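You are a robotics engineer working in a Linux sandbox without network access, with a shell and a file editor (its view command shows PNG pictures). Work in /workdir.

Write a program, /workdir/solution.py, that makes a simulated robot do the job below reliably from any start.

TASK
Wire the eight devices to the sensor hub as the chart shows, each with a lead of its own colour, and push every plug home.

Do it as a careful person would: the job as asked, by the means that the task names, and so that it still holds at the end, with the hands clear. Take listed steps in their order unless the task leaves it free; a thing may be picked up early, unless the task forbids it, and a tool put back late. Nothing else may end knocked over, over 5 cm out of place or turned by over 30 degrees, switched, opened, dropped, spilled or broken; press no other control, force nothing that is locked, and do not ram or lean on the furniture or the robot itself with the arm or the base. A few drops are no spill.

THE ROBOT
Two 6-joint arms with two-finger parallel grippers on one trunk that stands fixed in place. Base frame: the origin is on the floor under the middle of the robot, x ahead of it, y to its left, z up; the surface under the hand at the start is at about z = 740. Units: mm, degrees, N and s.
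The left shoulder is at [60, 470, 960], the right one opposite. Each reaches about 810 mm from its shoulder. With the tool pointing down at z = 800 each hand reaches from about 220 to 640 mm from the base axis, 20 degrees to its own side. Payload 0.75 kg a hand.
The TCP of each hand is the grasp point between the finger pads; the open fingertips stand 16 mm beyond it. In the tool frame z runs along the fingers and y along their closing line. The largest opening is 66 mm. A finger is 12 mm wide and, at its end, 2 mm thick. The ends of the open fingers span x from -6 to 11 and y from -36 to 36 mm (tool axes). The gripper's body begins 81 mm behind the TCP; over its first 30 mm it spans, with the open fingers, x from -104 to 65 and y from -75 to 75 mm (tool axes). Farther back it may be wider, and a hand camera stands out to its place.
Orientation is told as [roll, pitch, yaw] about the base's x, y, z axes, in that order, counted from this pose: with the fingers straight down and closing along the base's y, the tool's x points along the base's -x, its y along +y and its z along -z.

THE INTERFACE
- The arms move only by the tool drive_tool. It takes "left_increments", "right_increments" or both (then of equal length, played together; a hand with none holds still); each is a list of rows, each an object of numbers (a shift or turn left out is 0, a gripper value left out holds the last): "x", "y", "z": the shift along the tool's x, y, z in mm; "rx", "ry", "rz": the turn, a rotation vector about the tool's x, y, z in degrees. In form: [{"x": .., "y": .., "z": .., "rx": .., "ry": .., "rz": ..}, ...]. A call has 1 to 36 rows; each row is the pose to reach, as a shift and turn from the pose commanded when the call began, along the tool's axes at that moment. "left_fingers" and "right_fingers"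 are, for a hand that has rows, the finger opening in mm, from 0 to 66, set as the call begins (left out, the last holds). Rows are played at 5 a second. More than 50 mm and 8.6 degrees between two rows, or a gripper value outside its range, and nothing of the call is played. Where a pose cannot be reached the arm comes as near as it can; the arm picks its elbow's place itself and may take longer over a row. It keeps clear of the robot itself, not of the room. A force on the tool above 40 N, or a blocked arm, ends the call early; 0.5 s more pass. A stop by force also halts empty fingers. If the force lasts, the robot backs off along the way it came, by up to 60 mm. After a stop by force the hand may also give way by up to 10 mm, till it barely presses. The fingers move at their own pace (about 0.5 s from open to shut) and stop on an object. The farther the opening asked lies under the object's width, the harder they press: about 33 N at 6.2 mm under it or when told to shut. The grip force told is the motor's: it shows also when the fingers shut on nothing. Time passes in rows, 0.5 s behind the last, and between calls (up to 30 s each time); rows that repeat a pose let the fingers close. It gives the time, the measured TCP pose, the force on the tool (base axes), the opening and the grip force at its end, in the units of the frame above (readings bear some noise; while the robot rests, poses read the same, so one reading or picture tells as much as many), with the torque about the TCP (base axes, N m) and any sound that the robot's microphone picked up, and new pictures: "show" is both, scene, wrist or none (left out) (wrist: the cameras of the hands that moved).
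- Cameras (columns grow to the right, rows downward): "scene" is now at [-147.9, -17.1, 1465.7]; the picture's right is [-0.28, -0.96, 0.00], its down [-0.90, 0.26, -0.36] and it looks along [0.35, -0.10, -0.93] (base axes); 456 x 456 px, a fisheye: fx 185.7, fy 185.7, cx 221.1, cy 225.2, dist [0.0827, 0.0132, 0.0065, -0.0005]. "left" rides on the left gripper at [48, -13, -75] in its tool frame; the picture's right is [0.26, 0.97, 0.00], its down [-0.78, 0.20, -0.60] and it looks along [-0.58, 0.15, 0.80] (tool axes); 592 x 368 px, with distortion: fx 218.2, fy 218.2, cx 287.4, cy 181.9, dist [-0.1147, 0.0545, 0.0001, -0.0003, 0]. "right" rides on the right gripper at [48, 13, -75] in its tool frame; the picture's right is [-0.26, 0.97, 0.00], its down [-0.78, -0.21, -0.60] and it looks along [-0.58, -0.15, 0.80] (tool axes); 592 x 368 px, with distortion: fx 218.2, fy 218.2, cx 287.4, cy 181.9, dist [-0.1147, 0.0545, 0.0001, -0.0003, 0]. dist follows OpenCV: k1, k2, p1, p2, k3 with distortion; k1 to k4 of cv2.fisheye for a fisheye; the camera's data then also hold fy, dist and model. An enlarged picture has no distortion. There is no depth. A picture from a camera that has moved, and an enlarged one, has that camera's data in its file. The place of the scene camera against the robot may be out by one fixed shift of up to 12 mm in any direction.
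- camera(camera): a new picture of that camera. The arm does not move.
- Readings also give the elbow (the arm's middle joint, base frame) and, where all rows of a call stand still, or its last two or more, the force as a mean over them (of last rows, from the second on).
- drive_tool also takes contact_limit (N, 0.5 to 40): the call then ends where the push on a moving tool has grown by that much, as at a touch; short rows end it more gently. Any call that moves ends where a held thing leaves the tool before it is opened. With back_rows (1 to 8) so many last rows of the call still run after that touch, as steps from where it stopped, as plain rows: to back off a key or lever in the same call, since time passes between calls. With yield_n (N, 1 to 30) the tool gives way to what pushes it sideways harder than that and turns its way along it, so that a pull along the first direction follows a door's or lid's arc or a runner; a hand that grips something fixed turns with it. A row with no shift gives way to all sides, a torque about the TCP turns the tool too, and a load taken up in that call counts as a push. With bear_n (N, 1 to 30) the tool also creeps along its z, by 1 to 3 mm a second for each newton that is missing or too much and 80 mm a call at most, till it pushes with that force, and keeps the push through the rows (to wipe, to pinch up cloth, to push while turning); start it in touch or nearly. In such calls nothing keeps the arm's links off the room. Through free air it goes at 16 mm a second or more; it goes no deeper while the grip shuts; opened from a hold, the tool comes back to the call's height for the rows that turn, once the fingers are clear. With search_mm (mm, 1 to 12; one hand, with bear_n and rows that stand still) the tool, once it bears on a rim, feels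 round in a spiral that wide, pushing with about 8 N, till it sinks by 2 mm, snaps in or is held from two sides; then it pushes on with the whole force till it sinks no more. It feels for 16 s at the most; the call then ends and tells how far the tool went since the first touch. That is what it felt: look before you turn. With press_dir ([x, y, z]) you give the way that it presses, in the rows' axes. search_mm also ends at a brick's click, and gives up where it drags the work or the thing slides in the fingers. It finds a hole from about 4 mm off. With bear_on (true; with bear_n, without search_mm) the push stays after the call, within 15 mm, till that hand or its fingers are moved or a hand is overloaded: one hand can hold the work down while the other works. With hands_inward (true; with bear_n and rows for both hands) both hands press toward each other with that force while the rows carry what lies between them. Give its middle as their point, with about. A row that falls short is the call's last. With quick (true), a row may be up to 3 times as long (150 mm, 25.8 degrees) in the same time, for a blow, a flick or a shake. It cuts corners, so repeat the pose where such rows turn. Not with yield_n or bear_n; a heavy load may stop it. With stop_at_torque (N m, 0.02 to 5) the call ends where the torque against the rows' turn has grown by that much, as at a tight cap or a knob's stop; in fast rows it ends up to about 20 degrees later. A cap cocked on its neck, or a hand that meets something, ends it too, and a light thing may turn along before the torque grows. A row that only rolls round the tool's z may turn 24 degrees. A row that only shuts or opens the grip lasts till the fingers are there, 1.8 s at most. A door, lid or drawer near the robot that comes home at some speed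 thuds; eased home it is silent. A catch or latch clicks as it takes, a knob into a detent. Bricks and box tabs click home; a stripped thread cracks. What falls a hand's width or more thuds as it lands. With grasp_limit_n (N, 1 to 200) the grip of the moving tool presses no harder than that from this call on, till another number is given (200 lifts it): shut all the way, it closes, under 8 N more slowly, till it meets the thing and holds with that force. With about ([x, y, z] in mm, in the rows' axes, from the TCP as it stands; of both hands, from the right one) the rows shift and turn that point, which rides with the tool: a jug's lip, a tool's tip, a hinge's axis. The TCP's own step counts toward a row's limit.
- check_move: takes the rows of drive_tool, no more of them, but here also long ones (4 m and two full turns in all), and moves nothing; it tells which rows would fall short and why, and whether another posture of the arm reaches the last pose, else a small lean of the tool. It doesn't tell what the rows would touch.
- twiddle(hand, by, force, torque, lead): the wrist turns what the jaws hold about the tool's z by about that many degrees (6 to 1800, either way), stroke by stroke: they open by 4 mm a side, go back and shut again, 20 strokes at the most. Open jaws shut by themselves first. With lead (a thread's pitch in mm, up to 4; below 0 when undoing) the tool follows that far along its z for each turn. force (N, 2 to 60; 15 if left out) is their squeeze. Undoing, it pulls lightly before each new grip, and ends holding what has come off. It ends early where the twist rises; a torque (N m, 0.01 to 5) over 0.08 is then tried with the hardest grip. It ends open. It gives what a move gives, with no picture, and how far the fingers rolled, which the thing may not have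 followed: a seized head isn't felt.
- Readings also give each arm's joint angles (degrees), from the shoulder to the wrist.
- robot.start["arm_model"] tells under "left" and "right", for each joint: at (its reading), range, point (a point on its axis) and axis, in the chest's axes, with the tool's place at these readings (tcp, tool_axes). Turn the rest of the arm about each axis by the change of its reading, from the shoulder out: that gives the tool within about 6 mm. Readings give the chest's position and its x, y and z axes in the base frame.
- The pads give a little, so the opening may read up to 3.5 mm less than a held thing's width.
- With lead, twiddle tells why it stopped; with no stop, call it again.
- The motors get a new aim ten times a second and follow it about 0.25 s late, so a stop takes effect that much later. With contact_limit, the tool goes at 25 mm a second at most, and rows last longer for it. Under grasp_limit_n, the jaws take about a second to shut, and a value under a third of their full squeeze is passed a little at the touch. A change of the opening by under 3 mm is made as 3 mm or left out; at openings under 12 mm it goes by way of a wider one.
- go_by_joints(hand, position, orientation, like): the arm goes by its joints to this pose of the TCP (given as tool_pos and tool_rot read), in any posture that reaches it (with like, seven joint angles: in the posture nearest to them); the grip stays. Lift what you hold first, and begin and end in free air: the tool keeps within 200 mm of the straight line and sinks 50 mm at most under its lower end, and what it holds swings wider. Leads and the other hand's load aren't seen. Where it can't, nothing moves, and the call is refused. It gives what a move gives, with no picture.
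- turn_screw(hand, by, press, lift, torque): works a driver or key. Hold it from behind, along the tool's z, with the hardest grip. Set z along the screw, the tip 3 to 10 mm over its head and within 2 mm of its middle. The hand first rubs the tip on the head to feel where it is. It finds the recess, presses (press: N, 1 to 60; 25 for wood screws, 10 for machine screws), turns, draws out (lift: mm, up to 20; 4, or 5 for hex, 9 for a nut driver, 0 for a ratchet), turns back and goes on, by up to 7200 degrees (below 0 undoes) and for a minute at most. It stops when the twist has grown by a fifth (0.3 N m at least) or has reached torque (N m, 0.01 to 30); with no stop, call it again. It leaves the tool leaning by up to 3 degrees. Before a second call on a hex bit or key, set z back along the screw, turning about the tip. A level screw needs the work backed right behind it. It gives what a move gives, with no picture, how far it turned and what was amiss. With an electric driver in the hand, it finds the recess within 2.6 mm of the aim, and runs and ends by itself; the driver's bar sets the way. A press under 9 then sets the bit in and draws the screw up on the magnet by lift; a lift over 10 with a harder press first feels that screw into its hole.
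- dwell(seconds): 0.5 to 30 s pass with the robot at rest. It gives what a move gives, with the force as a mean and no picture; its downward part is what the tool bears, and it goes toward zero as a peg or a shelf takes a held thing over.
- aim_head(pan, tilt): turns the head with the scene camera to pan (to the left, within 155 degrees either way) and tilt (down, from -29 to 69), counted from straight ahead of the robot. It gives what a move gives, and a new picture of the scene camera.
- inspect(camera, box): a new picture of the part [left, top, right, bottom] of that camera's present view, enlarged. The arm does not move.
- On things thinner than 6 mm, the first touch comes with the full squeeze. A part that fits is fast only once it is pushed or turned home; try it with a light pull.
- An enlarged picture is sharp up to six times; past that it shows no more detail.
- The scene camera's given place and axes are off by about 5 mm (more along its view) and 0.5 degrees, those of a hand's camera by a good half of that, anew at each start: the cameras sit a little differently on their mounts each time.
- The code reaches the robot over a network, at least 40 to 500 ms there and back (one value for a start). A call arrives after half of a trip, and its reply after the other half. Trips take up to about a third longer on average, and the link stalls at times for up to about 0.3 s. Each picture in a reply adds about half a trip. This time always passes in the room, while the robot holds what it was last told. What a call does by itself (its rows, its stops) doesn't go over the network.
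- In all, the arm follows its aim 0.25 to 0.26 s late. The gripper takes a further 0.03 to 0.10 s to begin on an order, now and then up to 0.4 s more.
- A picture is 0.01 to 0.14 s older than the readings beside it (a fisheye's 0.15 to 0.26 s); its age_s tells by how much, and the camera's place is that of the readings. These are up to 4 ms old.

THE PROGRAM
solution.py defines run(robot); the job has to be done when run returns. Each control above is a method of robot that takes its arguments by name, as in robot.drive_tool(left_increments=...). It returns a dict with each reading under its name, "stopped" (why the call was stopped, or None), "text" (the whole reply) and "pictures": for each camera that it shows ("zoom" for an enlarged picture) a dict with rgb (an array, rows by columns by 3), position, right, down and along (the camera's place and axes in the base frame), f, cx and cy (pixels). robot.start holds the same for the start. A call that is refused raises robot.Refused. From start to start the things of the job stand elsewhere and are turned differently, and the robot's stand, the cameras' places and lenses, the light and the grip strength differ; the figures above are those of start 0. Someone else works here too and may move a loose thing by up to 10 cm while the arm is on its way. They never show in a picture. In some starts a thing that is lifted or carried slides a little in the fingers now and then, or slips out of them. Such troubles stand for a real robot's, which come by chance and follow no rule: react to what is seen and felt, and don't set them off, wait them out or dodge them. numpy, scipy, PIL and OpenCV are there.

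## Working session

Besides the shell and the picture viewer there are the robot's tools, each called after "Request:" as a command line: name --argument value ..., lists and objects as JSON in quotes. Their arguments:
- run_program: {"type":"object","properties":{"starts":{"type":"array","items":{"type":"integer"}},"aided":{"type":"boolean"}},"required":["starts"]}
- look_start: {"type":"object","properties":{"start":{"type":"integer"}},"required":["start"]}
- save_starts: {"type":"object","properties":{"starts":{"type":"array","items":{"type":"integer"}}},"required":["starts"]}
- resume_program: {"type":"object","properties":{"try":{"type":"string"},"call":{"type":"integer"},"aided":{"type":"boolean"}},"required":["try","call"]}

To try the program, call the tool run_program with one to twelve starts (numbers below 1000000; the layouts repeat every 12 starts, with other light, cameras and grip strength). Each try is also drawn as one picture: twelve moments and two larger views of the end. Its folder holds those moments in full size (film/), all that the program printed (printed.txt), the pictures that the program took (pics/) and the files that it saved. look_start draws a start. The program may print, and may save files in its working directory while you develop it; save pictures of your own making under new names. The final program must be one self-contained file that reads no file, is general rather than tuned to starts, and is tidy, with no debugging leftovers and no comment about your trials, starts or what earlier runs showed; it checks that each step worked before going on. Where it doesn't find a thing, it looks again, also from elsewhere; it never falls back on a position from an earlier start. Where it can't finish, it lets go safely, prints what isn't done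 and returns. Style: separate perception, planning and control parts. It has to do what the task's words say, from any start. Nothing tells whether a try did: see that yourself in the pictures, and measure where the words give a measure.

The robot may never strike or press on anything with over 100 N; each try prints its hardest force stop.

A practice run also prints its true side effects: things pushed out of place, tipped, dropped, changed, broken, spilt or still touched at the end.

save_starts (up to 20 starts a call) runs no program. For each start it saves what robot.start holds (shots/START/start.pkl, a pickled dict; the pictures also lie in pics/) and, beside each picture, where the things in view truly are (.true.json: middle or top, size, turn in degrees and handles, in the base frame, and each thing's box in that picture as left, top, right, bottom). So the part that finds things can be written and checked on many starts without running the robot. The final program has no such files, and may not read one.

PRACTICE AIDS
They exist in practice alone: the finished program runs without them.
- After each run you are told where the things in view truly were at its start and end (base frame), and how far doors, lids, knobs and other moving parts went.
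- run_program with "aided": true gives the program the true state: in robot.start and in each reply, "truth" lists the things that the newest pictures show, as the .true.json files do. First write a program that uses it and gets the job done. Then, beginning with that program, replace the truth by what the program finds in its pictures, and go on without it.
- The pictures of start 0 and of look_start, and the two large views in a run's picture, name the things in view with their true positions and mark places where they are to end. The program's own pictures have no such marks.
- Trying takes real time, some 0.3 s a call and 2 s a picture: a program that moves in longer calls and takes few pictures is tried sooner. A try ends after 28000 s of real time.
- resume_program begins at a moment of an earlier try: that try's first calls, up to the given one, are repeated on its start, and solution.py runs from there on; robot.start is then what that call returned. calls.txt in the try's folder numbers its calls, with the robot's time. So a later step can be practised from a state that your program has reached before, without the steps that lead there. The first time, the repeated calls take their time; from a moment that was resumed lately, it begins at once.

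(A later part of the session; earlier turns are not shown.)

```bash
cd /workdir && cp -r src dev/src_v5 && ls -la src dev && wc -l src/* && cat dev/mk.sh
```

```text
dev:
total 296
drwxr-xr-x 7 agent agent 4096 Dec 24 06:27 .
drwxr-xr-x 9 agent agent 4096 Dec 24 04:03 ..
-rw-r--r-- 1 agent agent 1198 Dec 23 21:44 a1.py
-rw-r--r-- 1 agent agent 1082 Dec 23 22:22 a10.py
-rw-r--r-- 1 agent agent 1185 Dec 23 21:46 a2.py
-rw-r--r-- 1 agent agent  724 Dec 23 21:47 a3.py
-rw-r--r-- 1 agent agent  818 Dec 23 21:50 a4.py
-rw-r--r-- 1 agent agent 1631 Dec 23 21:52 a5.py
-rw-r--r-- 1 agent agent 1264 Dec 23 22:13 a6.py
-rw-r--r-- 1 agent agent 1551 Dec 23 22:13 a7.py
-rw-r--r-- 1 agent agent 2081 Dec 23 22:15 a8.py
-rw-r--r-- 1 agent agent  976 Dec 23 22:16 a9.py
-rw-r--r-- 1 agent agent  732 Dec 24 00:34 b1.py
-rw-r--r-- 1 agent agent 1027 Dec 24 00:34 b2.py
-rw-r--r-- 1 agent agent  577 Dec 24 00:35 b3.py
-rw-r--r-- 1 agent agent  836 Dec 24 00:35 b4.py
-rw-r--r-- 1 agent agent  784 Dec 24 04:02 b5.py
-rw-r--r-- 1 agent agent  671 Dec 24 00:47 b6.py
-rw-r--r-- 1 agent agent 1067 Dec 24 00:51 b7.py
-rw-r--r-- 1 agent agent 2662 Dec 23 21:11 base.py
-rw-r--r-- 1 agent agent  909 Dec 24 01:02 c1.py
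-rw-r--r-- 1 agent agent  321 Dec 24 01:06 c2.py
-rw-r--r-- 1 agent agent 1580 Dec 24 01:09 c3.py
-rw-r--r-- 1 agent agent  609 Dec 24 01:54 c4.py
-rw-r--r-- 1 agent agent  831 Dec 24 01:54 c5.py
-rw-r--r-- 1 agent agent 1628 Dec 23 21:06 cam.py
-rw-r--r-- 1 agent agent 1413 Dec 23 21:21 ctl.py
-rw-r--r-- 1 agent agent  886 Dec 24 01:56 d1.py
-rw-r--r-- 1 agent agent 1350 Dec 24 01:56 d2.py
-rw-r--r-- 1 agent agent 1363 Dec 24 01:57 d3.py
-rw-r--r-- 1 agent agent 2406 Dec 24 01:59 d4.py
-rw-r--r-- 1 agent agent  539 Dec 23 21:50 draw.py
-rw-r--r-- 1 agent agent  936 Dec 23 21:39 e1.py
-rw-r--r-- 1 agent agent 3285 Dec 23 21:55 e2.py
-rw-r--r-- 1 agent agent 2940 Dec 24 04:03 exp1.py
-rw-r--r-- 1 agent agent 2517 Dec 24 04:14 exp2.py
-rw-r--r-- 1 agent agent 3282 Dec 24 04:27 exp3.py
-rw-r--r-- 1 agent agent  410 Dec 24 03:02 f1.py
-rw-r--r-- 1 agent agent  640 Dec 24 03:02 f2.py
-rw-r--r-- 1 agent agent 1128 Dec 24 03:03 f3.py
-rw-r--r-- 1 agent agent 1140 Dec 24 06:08 g1.py
-rw-r--r-- 1 agent agent  990 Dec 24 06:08 g2.py
-rw-r--r-- 1 agent agent 1444 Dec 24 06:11 h1.py
-rw-r--r-- 1 agent agent 1013 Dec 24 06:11 h2.py
-rw-r--r-- 1 agent agent  922 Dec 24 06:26 h3.py
-rw-r--r-- 1 agent agent  628 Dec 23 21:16 kin.py
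-rw-r--r-- 1 agent agent 1051 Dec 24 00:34 lg.py
-rwxr-xr-x 1 agent agent  163 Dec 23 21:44 mk.sh
-rw-r--r-- 1 agent agent 3374 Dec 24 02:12 mock.py
-rw-r--r-- 1 agent agent 2146 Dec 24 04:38 mock2.py
-rw-r--r-- 1 agent agent  686 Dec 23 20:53 mont.py
-rw-r--r-- 1 agent agent 4285 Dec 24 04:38 rec.py
-rw-r--r-- 1 agent agent  623 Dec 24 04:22 s1.py
-rw-r--r-- 1 agent agent 1785 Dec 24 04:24 s2.py
-rw-r--r-- 1 agent agent 1135 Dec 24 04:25 s3.py
-rw-r--r-- 1 agent agent  626 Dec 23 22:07 show.py
drwxr-xr-x 2 agent agent 4096 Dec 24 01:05 src_v1
drwxr-xr-x 2 agent agent 4096 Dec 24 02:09 src_v2
drwxr-xr-x 2 agent agent 4096 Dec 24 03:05 src_v3
drwxr-xr-x 2 agent agent 4096 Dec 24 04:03 src_v4
drwxr-xr-x 2 agent agent 4096 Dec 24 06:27 src_v5
-rwxr-xr-x 1 agent agent  541 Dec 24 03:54 st.sh
-rw-r--r-- 1 agent agent 1377 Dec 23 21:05 t1.py
-rw-r--r-- 1 agent agent  886 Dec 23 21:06 t2.py
-rw-r--r-- 1 agent agent 2558 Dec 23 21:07 t3.py
-rw-r--r-- 1 agent agent 2479 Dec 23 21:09 t4.py
-rw-r--r-- 1 agent agent 2821 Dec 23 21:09 t5.py
-rw-r--r-- 1 agent agent  893 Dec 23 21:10 t6.py
-rw-r--r-- 1 agent agent 2014 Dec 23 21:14 t7.py
-rw-r--r-- 1 agent agent 1184 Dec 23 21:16 t8.py
-rw-r--r-- 1 agent agent  987 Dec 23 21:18 t9.py
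-rw-r--r-- 1 agent agent  185 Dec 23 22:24 v1.py
-rw-r--r-- 1 agent agent 2043 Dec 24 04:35 x1.py

src:
total 120
drwxr-xr-x 2 agent agent  4096 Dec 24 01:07 .
drwxr-xr-x 9 agent agent  4096 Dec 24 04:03 ..
-rw-r--r-- 1 agent agent  1399 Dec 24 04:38 00_head.py
-rw-r--r-- 1 agent agent  6648 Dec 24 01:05 10_geometry.py
-rw-r--r-- 1 agent agent  5121 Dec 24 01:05 15_arm.py
-rw-r--r-- 1 agent agent  8737 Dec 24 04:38 20_rack.py
-rw-r--r-- 1 agent agent 19254 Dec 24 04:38 25_leads.py
-rw-r--r-- 1 agent agent  7758 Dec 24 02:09 28_close.py
-rw-r--r-- 1 agent agent 19838 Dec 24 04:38 30_plan.py
-rw-r--r-- 1 agent agent 23243 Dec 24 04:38 40_control.py
-rw-r--r-- 1 agent agent  6151 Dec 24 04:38 50_job.py
   48 src/00_head.py
  183 src/10_geometry.py
  103 src/15_arm.py
  187 src/20_rack.py
  375 src/25_leads.py
  147 src/28_close.py
  377 src/30_plan.py
  470 src/40_control.py
  150 src/50_job.py
 2040 total
#!/bin/bash
# mk.sh [extra files]: builds solution.py (and /tmp/sol.py for offline tests)
cd /workdir; cat src/*.py > /tmp/sol.py; cat src/*.py "$@" > solution.py
```

```bash
cd /workdir && cat src/00_head.py src/10_geometry.py src/15_arm.py src/20_rack.py
```

```text
"""Wires the eight devices to the sensor hub as the chart shows.

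Lengths are in mm, angles in degrees, poses are 4x4 matrices. Unless said otherwise,
places are in the rack frame, which the head camera finds anew in every run: its origin
lies on the table under the middle of the rack's face, x points into the rack, z up.
"""
import contextlib
import copy
import itertools
import math
from collections import Counter
from dataclasses import dataclass, replace

import cv2
import numpy as np
from scipy import ndimage
from scipy.optimize import least_squares, linear_sum_assignment
from scipy.spatial import cKDTree
from scipy.spatial.transform import Rotation

# Dimensions of the equipment.
TABLE_Z = 740.0
SOCKET_Z = 42.0
DEVICE_Y = (405.0, 335.0, 265.0, 195.0, -195.0, -265.0, -335.0, -405.0)
PORT_Y = tuple(126.0 - 36.0 * k for k in range(8))
HOLE_RADIUS = 5.05
RING_RADIUS = 10.5

# A plug's outline as (place along its axis from the middle, radius); the tip is last.
PLUG_OUTLINE = np.array([(-27.5, 3.0), (-16.6, 5.1), (-16.5, 6.0), (-15.0, 7.45), (6.3, 7.45),
                         (6.5, 7.2), (17.5, 7.2), (17.6, 4.3), (27.5, 4.3)])
PLUG_HALF = 27.5
PLUG_RADIUS = 7.45
SEAT_DEPTH = 10.0
CABLE_RADIUS = 2.2
CABLE_LENGTH = 408.0

X, Y, Z = np.eye(3)


class Trouble(Exception):
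    """A step did not work out."""


class NoPlug(Trouble):
    """A plug is not where it was expected."""


# ======================================================================================
# Geometry
# ======================================================================================

def turn(vector):
    """Rotation matrix of a rotation vector in degrees."""
    return cv2.Rodrigues(np.radians(np.asarray(vector, float)))[0]


def turn_vector(matrix):
    return Rotation.from_matrix(matrix).as_rotvec(degrees=True)


def pose(position=(0, 0, 0), rotation=np.eye(3)):
    result = np.eye(4)
    result[:3, :3], result[:3, 3] = rotation, position
    return result


def small_pose(values):
    """Pose of three shifts and a rotation vector."""
    return pose(values[:3], turn(values[3:6]))


def inverse(frame):
    return pose(-frame[:3, :3].T @ frame[:3, 3], frame[:3, :3].T)


def apply(frame, points):
    return np.asarray(points, float) @ frame[:3, :3].T + frame[:3, 3]


def shifted(frame, shift):
    return pose(frame[:3, 3] + shift, frame[:3, :3])


def difference(goal, frame):
    """Shift and rotation vector that lead from a pose to the goal."""
    return np.r_[goal[:3, 3] - frame[:3, 3], turn_vector(goal[:3, :3] @ frame[:3, :3].T)]


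def unit(vectors):
    return vectors / np.maximum(np.linalg.norm(vectors, axis=-1, keepdims=True), 1e-9)


def wrap(angle):
    return (angle + 180.0) % 360.0 - 180.0


def direction(heading):
    angle = np.radians(heading)
    return np.stack([np.cos(angle), np.sin(angle), 0.0 * angle], -1)


def heading_of(vectors):
    return np.degrees(np.arctan2(vectors[..., 1], vectors[..., 0]))


FINGERS_DOWN = np.diag([-1.0, 1.0, -1.0])


def tool_rotation(heading=0.0, lean=0.0, roll=0.0):
    """Fingers down, leaning towards the heading and rolled about it."""
    return turn(heading * Z) @ turn(roll * X) @ turn(-lean * Y) @ FINGERS_DOWN


class Grid:
    """A raster on a plane: pixel (row, column) lies at corner + row * down + column * right."""

    def __init__(self, corner, down, right, shape):
        self.corner, self.down, self.right = (np.array(v, float) for v in (corner, down, right))
        self.shape = tuple(int(round(n)) for n in shape)

    @classmethod
    def upright(cls, y, z, half_width, half_height, step, x=0.0):
        """On a plane parallel to the rack's face, as seen from the robot."""
        return cls((x, y + half_width, z + half_height), -step * Z, -step * Y,
                   (2 * half_height / step + 1, 2 * half_width / step + 1))

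    @classmethod
    def level(cls, x, y, half_depth, half_width, step, z):
        """On a level plane, as seen from above."""
        return cls((x + half_depth, y + half_width, z), -step * X, -step * Y,
                   (2 * half_depth / step + 1, 2 * half_width / step + 1))

    def point(self, row, column):
        return self.corner + np.multiply.outer(row, self.down) + np.multiply.outer(column, self.right)

    def points(self):
        return self.point(*np.indices(self.shape))

    def pixel(self, points):
        offset = np.asarray(points) - self.corner
        return tuple(offset @ axis / (axis @ axis) for axis in (self.down, self.right))


class View:
    """A picture with the lens and the pose of its camera."""

    def __init__(self, picture):
        self.rgb = np.asarray(picture['rgb'])
        self.focal = np.array([picture['f'], picture.get('fy', picture['f'])], float)
        self.centre = np.array([picture['cx'], picture['cy']], float)
        self.model, self.dist = picture.get('model'), picture.get('dist')
        axes = np.array([picture['right'], picture['down'], picture['along']], float).T
        self.pose = pose(picture['position'], Rotation.from_matrix(axes).as_matrix())

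    @property
    def eye(self):
        return self.pose[:3, 3]

    def moved(self, frame):
        view = copy.copy(self)
        view.pose = frame @ self.pose
        return view

    def project(self, points):
        local = apply(inverse(self.pose), points)
        flat = local[..., :2] / np.maximum(local[..., 2:], 1e-3)
        square = (flat ** 2).sum(-1, keepdims=True)
        if self.model == 'fisheye':
            angle = np.arctan(np.sqrt(square))
            bent = angle * np.polyval([*self.dist[3::-1], 1.0], angle ** 2)
            flat = unit(flat) * bent
        elif self.dist is not None:
            k1, k2, p1, p2, k3 = self.dist
            square = np.minimum(square, 4.0)
            skew = np.array([p2, p1])
            flat = flat * (np.polyval([k3, k2, k1, 1.0], square) + 2 * flat @ skew[:, None]) + square * skew
        return flat * self.focal + self.centre

    def rays(self, pixels):
        """Directions of sight in an enlarged picture, which has no distortion."""
        flat = (np.asarray(pixels, float) - self.centre) / self.focal
        return unit(np.concatenate([flat, np.ones_like(flat[..., :1])], -1) @ self.pose[:3, :3].T)

    def contains(self, pixels, margin=2):
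        return ((pixels > margin) & (pixels < np.array(self.rgb.shape[1::-1]) - 1 - margin)).all(-1)

    def sample(self, points):
        """Colours at a raster of points, and which of them are in the picture."""
        pixels = self.project(points).astype(np.float32)
        return cv2.remap(self.rgb, pixels, None, cv2.INTER_CUBIC), self.contains(pixels)


def mosaic(views, grid):
    """The pictures laid onto a grid, later ones on top, and which part of it they cover."""
    points = grid.points()
    image, seen = np.zeros(grid.shape + (3,), np.uint8), np.zeros(grid.shape, bool)
    for view in views:
        colours, inside = view.sample(points)
        image[inside] = colours[inside]
        seen |= inside
    return image, seen


def peak(scores):
    """Row and column of the maximum to a fraction of a pixel, and its score (0 at the border)."""
    row, column = np.unravel_index(scores.argmax(), scores.shape)
    if not (0 < row < scores.shape[0] - 1 and 0 < column < scores.shape[1] - 1):
        return row, column, 0.0

    def vertex(before, top, after):
        return (after - before) / (2 * (2 * top - before - after) + 1e-9)

    return (row + vertex(*scores[row - 1:row + 2, column]),
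            column + vertex(*scores[row, column - 1:column + 2]), float(scores[row, column]))


def tone(image):
    """Brightness, compressed so that dark and light parts show alike contrast."""
    return np.sqrt(0.3 * image.max(-1) + 0.7 * image.min(-1) + 4.0).astype(np.float32)


def yellowness(colours):
    red, green, blue = np.moveaxis(np.asarray(colours, np.float32), -1, 0)
    return (np.minimum(red, 1.3 * green) - blue) / (red + 10.0)


def colour_name(colours):
    return 'yellow' if np.median(yellowness(colours)) > 0.4 else 'grey'


class Kinematics:
    """An arm's six joints as its readings tell them, in the base frame."""

    def __init__(self, model, chest):
        self.used = [j for j, axis in enumerate(model['axis']) if np.any(axis)]
        self.home, self.limits = (np.array(model[key], float)[self.used] for key in ('at', 'range'))
        self.points = apply(chest, np.array(model['point'])[self.used])
        self.axes = unit(np.array(model['axis'], float)[self.used]) @ chest[:3, :3].T
        axes = Rotation.from_matrix(np.array(model['tool_axes']).T).as_matrix()
        self.tool = chest @ pose(model['tcp'], axes)

    def chain(self, joints):
        """The tool's pose, and a point and the axis of each joint."""
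        frame, points, axes = np.eye(4), [], []
        for point, axis, angle in zip(self.points, self.axes, joints - self.home):
            points.append(apply(frame, point))
            axes.append(frame[:3, :3] @ axis)
            rotation = turn(axis * angle)
            frame = frame @ pose(point - rotation @ point, rotation)
        return frame @ self.tool, np.array(points), np.array(axes)

    def forward(self, joints):
        return self.chain(joints)[0]

    def jacobian(self, joints):
        """Shift and turn of the tool for a degree of each joint."""
        tool, points, axes = self.chain(joints)
        return np.c_[np.radians(np.cross(axes, tool[:3, 3] - points)), axes].T

    def solve(self, goal, joints):
        """The joint angles near the given ones that reach the goal, or None."""
        for _ in range(80):
            step = np.linalg.solve(self.jacobian(joints), difference(goal, self.forward(joints)))
            largest = np.abs(step).max()
            joints = joints + step * min(1.0, 10.0 / max(largest, 1e-9))
            if largest < 1e-3:
                return joints
        return None

    def loads(self, joints):
        """The lever with which the weight beyond each joint turns it, as a part of the upper arm's length."""
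        tool, points, axes = self.chain(joints)
        hand = apply(tool, (0, 0, -110))
        middles = np.array([hand, (points[2] + hand) / 2, (points[3] + hand) / 2, hand, hand, hand])
        return (np.cross(middles - points, -Z) * axes).sum(1) / np.linalg.norm(self.points[2] - self.points[1])


class Calibration:
    """Where a hand truly is in the rack frame for given joint readings.

    The readings are out by an offset and a sag of each joint. These, the camera's seat on
    the hand and the place of the base are fitted to what the hand's camera sees of the rack.
    """
    SPREAD = np.r_[[2.0] * 6, [1.0] * 6, [3.0] * 3, [0.3] * 3, 12, 12, 1.0, 0.1, 0.1, 1.0]

    def __init__(self, kinematics, base, mount):
        self.kinematics, self.given_base, self.given_mount = kinematics, base, mount
        self.sights = []
        self._set(np.zeros(len(self.SPREAD)))

    def _set(self, values):
        self.values, self.offset, self.sag = values, values[:6], values[6:12]
        self.mount = self.given_mount @ small_pose(values[12:18])
        self.base = small_pose(values[18:]) @ self.given_base

    def _errors(self, joints):
        return self.offset + self.sag * self.kinematics.loads(joints)

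    def tool(self, joints):
        return self.base @ self.kinematics.forward(joints + self._errors(joints))

    def joints(self, tool, near):
        """The joint readings at which the hand has this true pose, or None."""
        true = self.kinematics.solve(inverse(self.base) @ tool, near + self._errors(near))
        return None if true is None else true - self._errors(true - self._errors(true))

    def posture(self, tool):
        """For a tool pose: the reach from shoulder to wrist, the wrist's bend, its downward part and its twist."""
        _, shoulder, elbow, _, wrist, _ = self.kinematics.points
        upper, lower = np.linalg.norm(elbow - shoulder), np.linalg.norm(wrist - elbow)
        span = apply(tool @ inverse(self.kinematics.tool), wrist) - apply(self.base, shoulder)
        reach, outward = np.linalg.norm(span), unit(span)
        up = unit(Z - outward * outward[2])
        cos = min((lower ** 2 + reach ** 2 - upper ** 2) / (2 * lower * reach), 1.0)
        sin = math.sqrt(1 - cos ** 2)
        along, below = tool[:3, 2] @ (cos * outward - sin * up), tool[:3, 2] @ (-sin * outward - cos * up)
        twist = heading_of(np.cross(tool[:3, 1], Z)) - heading_of(span)
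        return reach, math.degrees(math.acos(along)), math.degrees(math.atan2(below, along)), twist

    def place(self, view, joints):
        """The view of the hand's camera at these joint readings, in the rack frame."""
        given = self.kinematics.forward(joints) @ self.given_mount
        return view.moved(self.tool(joints) @ self.mount @ inverse(given))

    def fit(self):
        def errors(values):
            self._set(values)
            misses = [(self.place(v, q).project(p) - uv).ravel() / 0.6 for v, q, p, uv in self.sights]
            return np.concatenate(misses + [values / self.SPREAD])

        self._set(least_squares(errors, self.values, loss='soft_l1', x_scale=self.SPREAD).x)


# ======================================================================================
# Perception: the rack and the chart
# ======================================================================================

def socket_point(y):
    return np.array([0.0, y, SOCKET_Z])


def find_hub(view):
    """Rough pose of the rack in the base frame, from the row of white rings on the hub."""
    step = 1.5
    grid = Grid.level(560, 0, 180, 420, step, TABLE_Z + SOCKET_Z)
    radii = np.hypot(*np.mgrid[-9:10, -9:10]) * step
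    ring = ndimage.gaussian_filter(((radii > HOLE_RADIUS) & (radii < RING_RADIUS)).astype(np.float32), 0.7)
    rings = cv2.matchTemplate(np.pad(tone(view.sample(grid.points())[0]), 9, 'edge'), ring, cv2.TM_CCOEFF_NORMED)
    rings = ndimage.maximum_filter(rings, 3) + 0.1 * rings
    best = (0.0, None)
    for heading in np.arange(-15.0, 15.1, 1.0):
        along = direction(heading + 90)[:2] / step
        row = np.array([np.roll(rings, np.round(y * along).astype(int), (0, 1)) for y in PORT_Y])
        i, j, score = peak((row.mean(0) + row.min(0)) / 2)
        if score > best[0]:
            best = (score, pose(grid.point(i, j) - SOCKET_Z * Z, turn(heading * Z)))
    return best[1] if best[0] > 0.45 else None


def find_holes(view, reach):
    """(point, pixel) of each empty socket that shows within reach of where it is expected."""
    step, size = 0.25, 36
    radii = np.hypot(*np.mgrid[-size:size + 1, -size:size + 1]) * step
    disc = np.clip(2 * (radii - HOLE_RADIUS) + 0.5, 0, 1).astype(np.float32)
    found = []
    for y in DEVICE_Y + PORT_Y:
        grid = Grid.upright(y, SOCKET_Z, size * step + reach, size * step + reach, step)
        image, inside = view.sample(grid.points())
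        if inside.all():
            i, j, score = peak(cv2.matchTemplate(image.max(2).astype(np.float32), disc, cv2.TM_CCOEFF_NORMED))
            if score > 0.7:
                found.append((socket_point(y), view.project(grid.point(i + size, j + size))))
    return found


def protrusion(views, y):
    """How far a plug seems to stand out of a socket, by the edge between its body and its darker collar."""
    step, collar_x = 0.25, -8.7
    along, around = np.arange(-24, -3, step), np.radians(np.linspace(-25, 25, 9))
    points = socket_point(y) + np.outer(along, X)[:, None] + PLUG_RADIUS * np.c_[0 * around, np.sin(around), np.cos(around)]
    for view in views[::-1]:
        colours, inside = view.sample(points)
        if inside.all():
            fall = -ndimage.gaussian_filter1d(np.log(colours.max(2) + 10.0).mean(1), 2.5, order=1) / step
            edges = along[(fall == ndimage.maximum_filter1d(fall, 13)) & (fall > 0.07) & (along < collar_x + 2)]
            return collar_x - edges[0] if len(edges) else SEAT_DEPTH
    return SEAT_DEPTH


def fit_head(views, rough):
    """The transform that takes the head camera's views into the rack frame, fitted to the sockets."""
    start = inverse(rough)
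    eye = pose(apply(start, views[0].eye))

    def frame(values):
        return eye @ small_pose(values) @ inverse(eye) @ start

    values = np.zeros(6)
    for reach in (9, 9, 4):
        holes = [(view, *hole) for view in views for hole in find_holes(view.moved(frame(values)), reach)]
        if len(holes) < 8:
            return None

        def errors(trial):
            misses = [view.moved(frame(trial)).project(point) - pixel for view, point, pixel in holes]
            return np.r_[np.ravel(misses) / 0.2, trial / (40, 40, 40, 0.4, 0.4, 3)]

        values = least_squares(errors, values, loss='soft_l1').x
    return frame(values) if len({point[1] for _, point, _ in holes}) >= 14 else None


class Face:
    """The look of the rack's face, by which a hand camera finds its own place."""
    STEP = 0.5

    def __init__(self, views):
        self.grid = Grid.upright(0, SOCKET_Z + 20, 480, 75, self.STEP)
        self.texture = tone(mosaic(views, self.grid)[0])
        self.patches = [(y, SOCKET_Z + dz, width, height) for y in PORT_Y
                        for dz, width, height in ((0, 13, 13), (24, 12, 8), (36, 12, 8))]
        self.patches += [(y, SOCKET_Z, 9, 9) for y in DEVICE_Y]
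        self.patches += [(y + dy, SOCKET_Z + dz, 10, 9) for y in DEVICE_Y for dy in (-19, 0, 19) for dz in (26, 43)]

    def _correlate(self, view, reach):
        image, inside = view.sample(self.grid.points())
        image, reach = tone(image), int(reach / self.STEP)
        for y, z, width, height in self.patches:
            point = np.array([0.0, y, z])
            i, j = (int(round(v)) for v in self.grid.pixel(point))
            a, b = int(height / self.STEP), int(width / self.STEP)
            patch = np.s_[i - a:i + a + 1, j - b:j + b + 1]
            if inside[patch].all() and unit(point - view.eye)[0] > 0.4:
                around = image[i - a - reach:i + a + reach + 1, j - b - reach:j + b + reach + 1]
                yield point, cv2.matchTemplate(around, self.texture[patch], cv2.TM_CCOEFF_NORMED)

    def _offset(self, i, j, scores):
        middle = (len(scores) - 1) / 2
        return self.grid.point(i - middle, j - middle) - self.grid.corner

    def match(self, view):
        """Points of the face and the pixels at which the view shows them, or None."""
        votes = sum(ndimage.maximum_filter(np.maximum(scores - 0.55, 0), 9) for _, scores in self._correlate(view, 34))
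        if np.isscalar(votes):
            return None
        eye = pose(view.eye)
        values = np.r_[-self._offset(*peak(ndimage.gaussian_filter(votes, 2))[:2], votes), 0, 0, 0]

        def placed(trial):
            return view.moved(eye @ small_pose(trial) @ inverse(eye))

        for reach, least in ((9, 0.7), (4, 0.8), (2, 0.85)):
            points, pixels = [], []
            for point, scores in self._correlate(placed(values), reach):
                i, j, score = peak(scores)
                if score > least:
                    points.append(point)
                    pixels.append(placed(values).project(point + self._offset(i, j, scores)))
            if len(points) < 6:
                return None
            values = least_squares(
                lambda trial: np.r_[(placed(trial).project(points) - pixels).ravel() / 0.3, trial[:3] / 30, trial[3:] / 8],
                values, loss='soft_l1').x
        good = np.linalg.norm(placed(values).project(points) - pixels, axis=1) < 0.7
        return (np.array(points)[good], np.array(pixels)[good]) if good.sum() >= 6 else None


@dataclass
class Link:
    """One row of the chart: the places of a device's socket and of its port, and the lead's colour."""
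    device: float
    port: float
    colour: str

    def __str__(self):
        return (f'the {self.colour} lead from device {DEVICE_Y.index(self.device) + 1} from the left '
                f'to port {PORT_Y.index(self.port) + 1}')


CHART_X = 95.0
CHART_CELLS = [(y, z) for y in (177.0, -130.0) for z in (286.0, 251.0, 216.0, 181.5)]
LABEL_LINES_Z = (84.0, 70.0)


def text_strip(views, grid, height=20):
    """The line of dark text on a grid, cut to its extent and scaled to a fixed height."""
    image = mosaic(views, grid)[0].max(2).astype(np.float32)
    ink, paper = np.percentile(image, (4, 85))
    dark = image < 0.6 * ink + 0.4 * paper
    labels, _ = ndimage.label(dark)
    dark &= ~np.isin(labels, np.r_[labels[0], labels[-1]])
    rows, columns = np.nonzero(dark)
    if len(rows) < 50:
        raise Trouble('a name cannot be read')
    cut = image[rows.min():rows.max() + 1, columns.min():columns.max() + 1]
    return cv2.resize(np.clip((paper - cut) / (paper - ink), 0, 1), (height * cut.shape[1] // len(cut), height))


def read_chart(views):
    """Finds each device's label among the chart's rows, which run from port 1 to port 8."""
    def signature(strip):
        strip = ndimage.gaussian_filter(cv2.resize(strip, (220, 20)), (1.2, 2.2))
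        return unit((strip - strip.mean()).ravel())

    rows = [signature(text_strip(views, Grid.upright(y, z, 90, 14, 0.5, CHART_X))) for y, z in CHART_CELLS]
    labels = []
    for y in DEVICE_Y:
        first, second = (text_strip(views, Grid.upright(y, z, 27.5, 7.5, 0.25)) for z in LABEL_LINES_Z)
        labels.append(signature(np.hstack([first, np.zeros((20, 9)), second])))
    likeness = np.array(labels) @ np.array(rows).T
    devices, ports = linear_sum_assignment(-likeness)
    if likeness[devices, ports].mean() < 0.55:
        raise Trouble('the labels do not match the chart')
    links = []
    for device, port in zip(devices, ports):
        y, z = CHART_CELLS[port]
        chip = mosaic(views, Grid.upright(y - 130, z, 30, 9, 1.0, CHART_X))[0]
        links.append(Link(DEVICE_Y[device], PORT_Y[port], colour_name(chip)))
    return links
```

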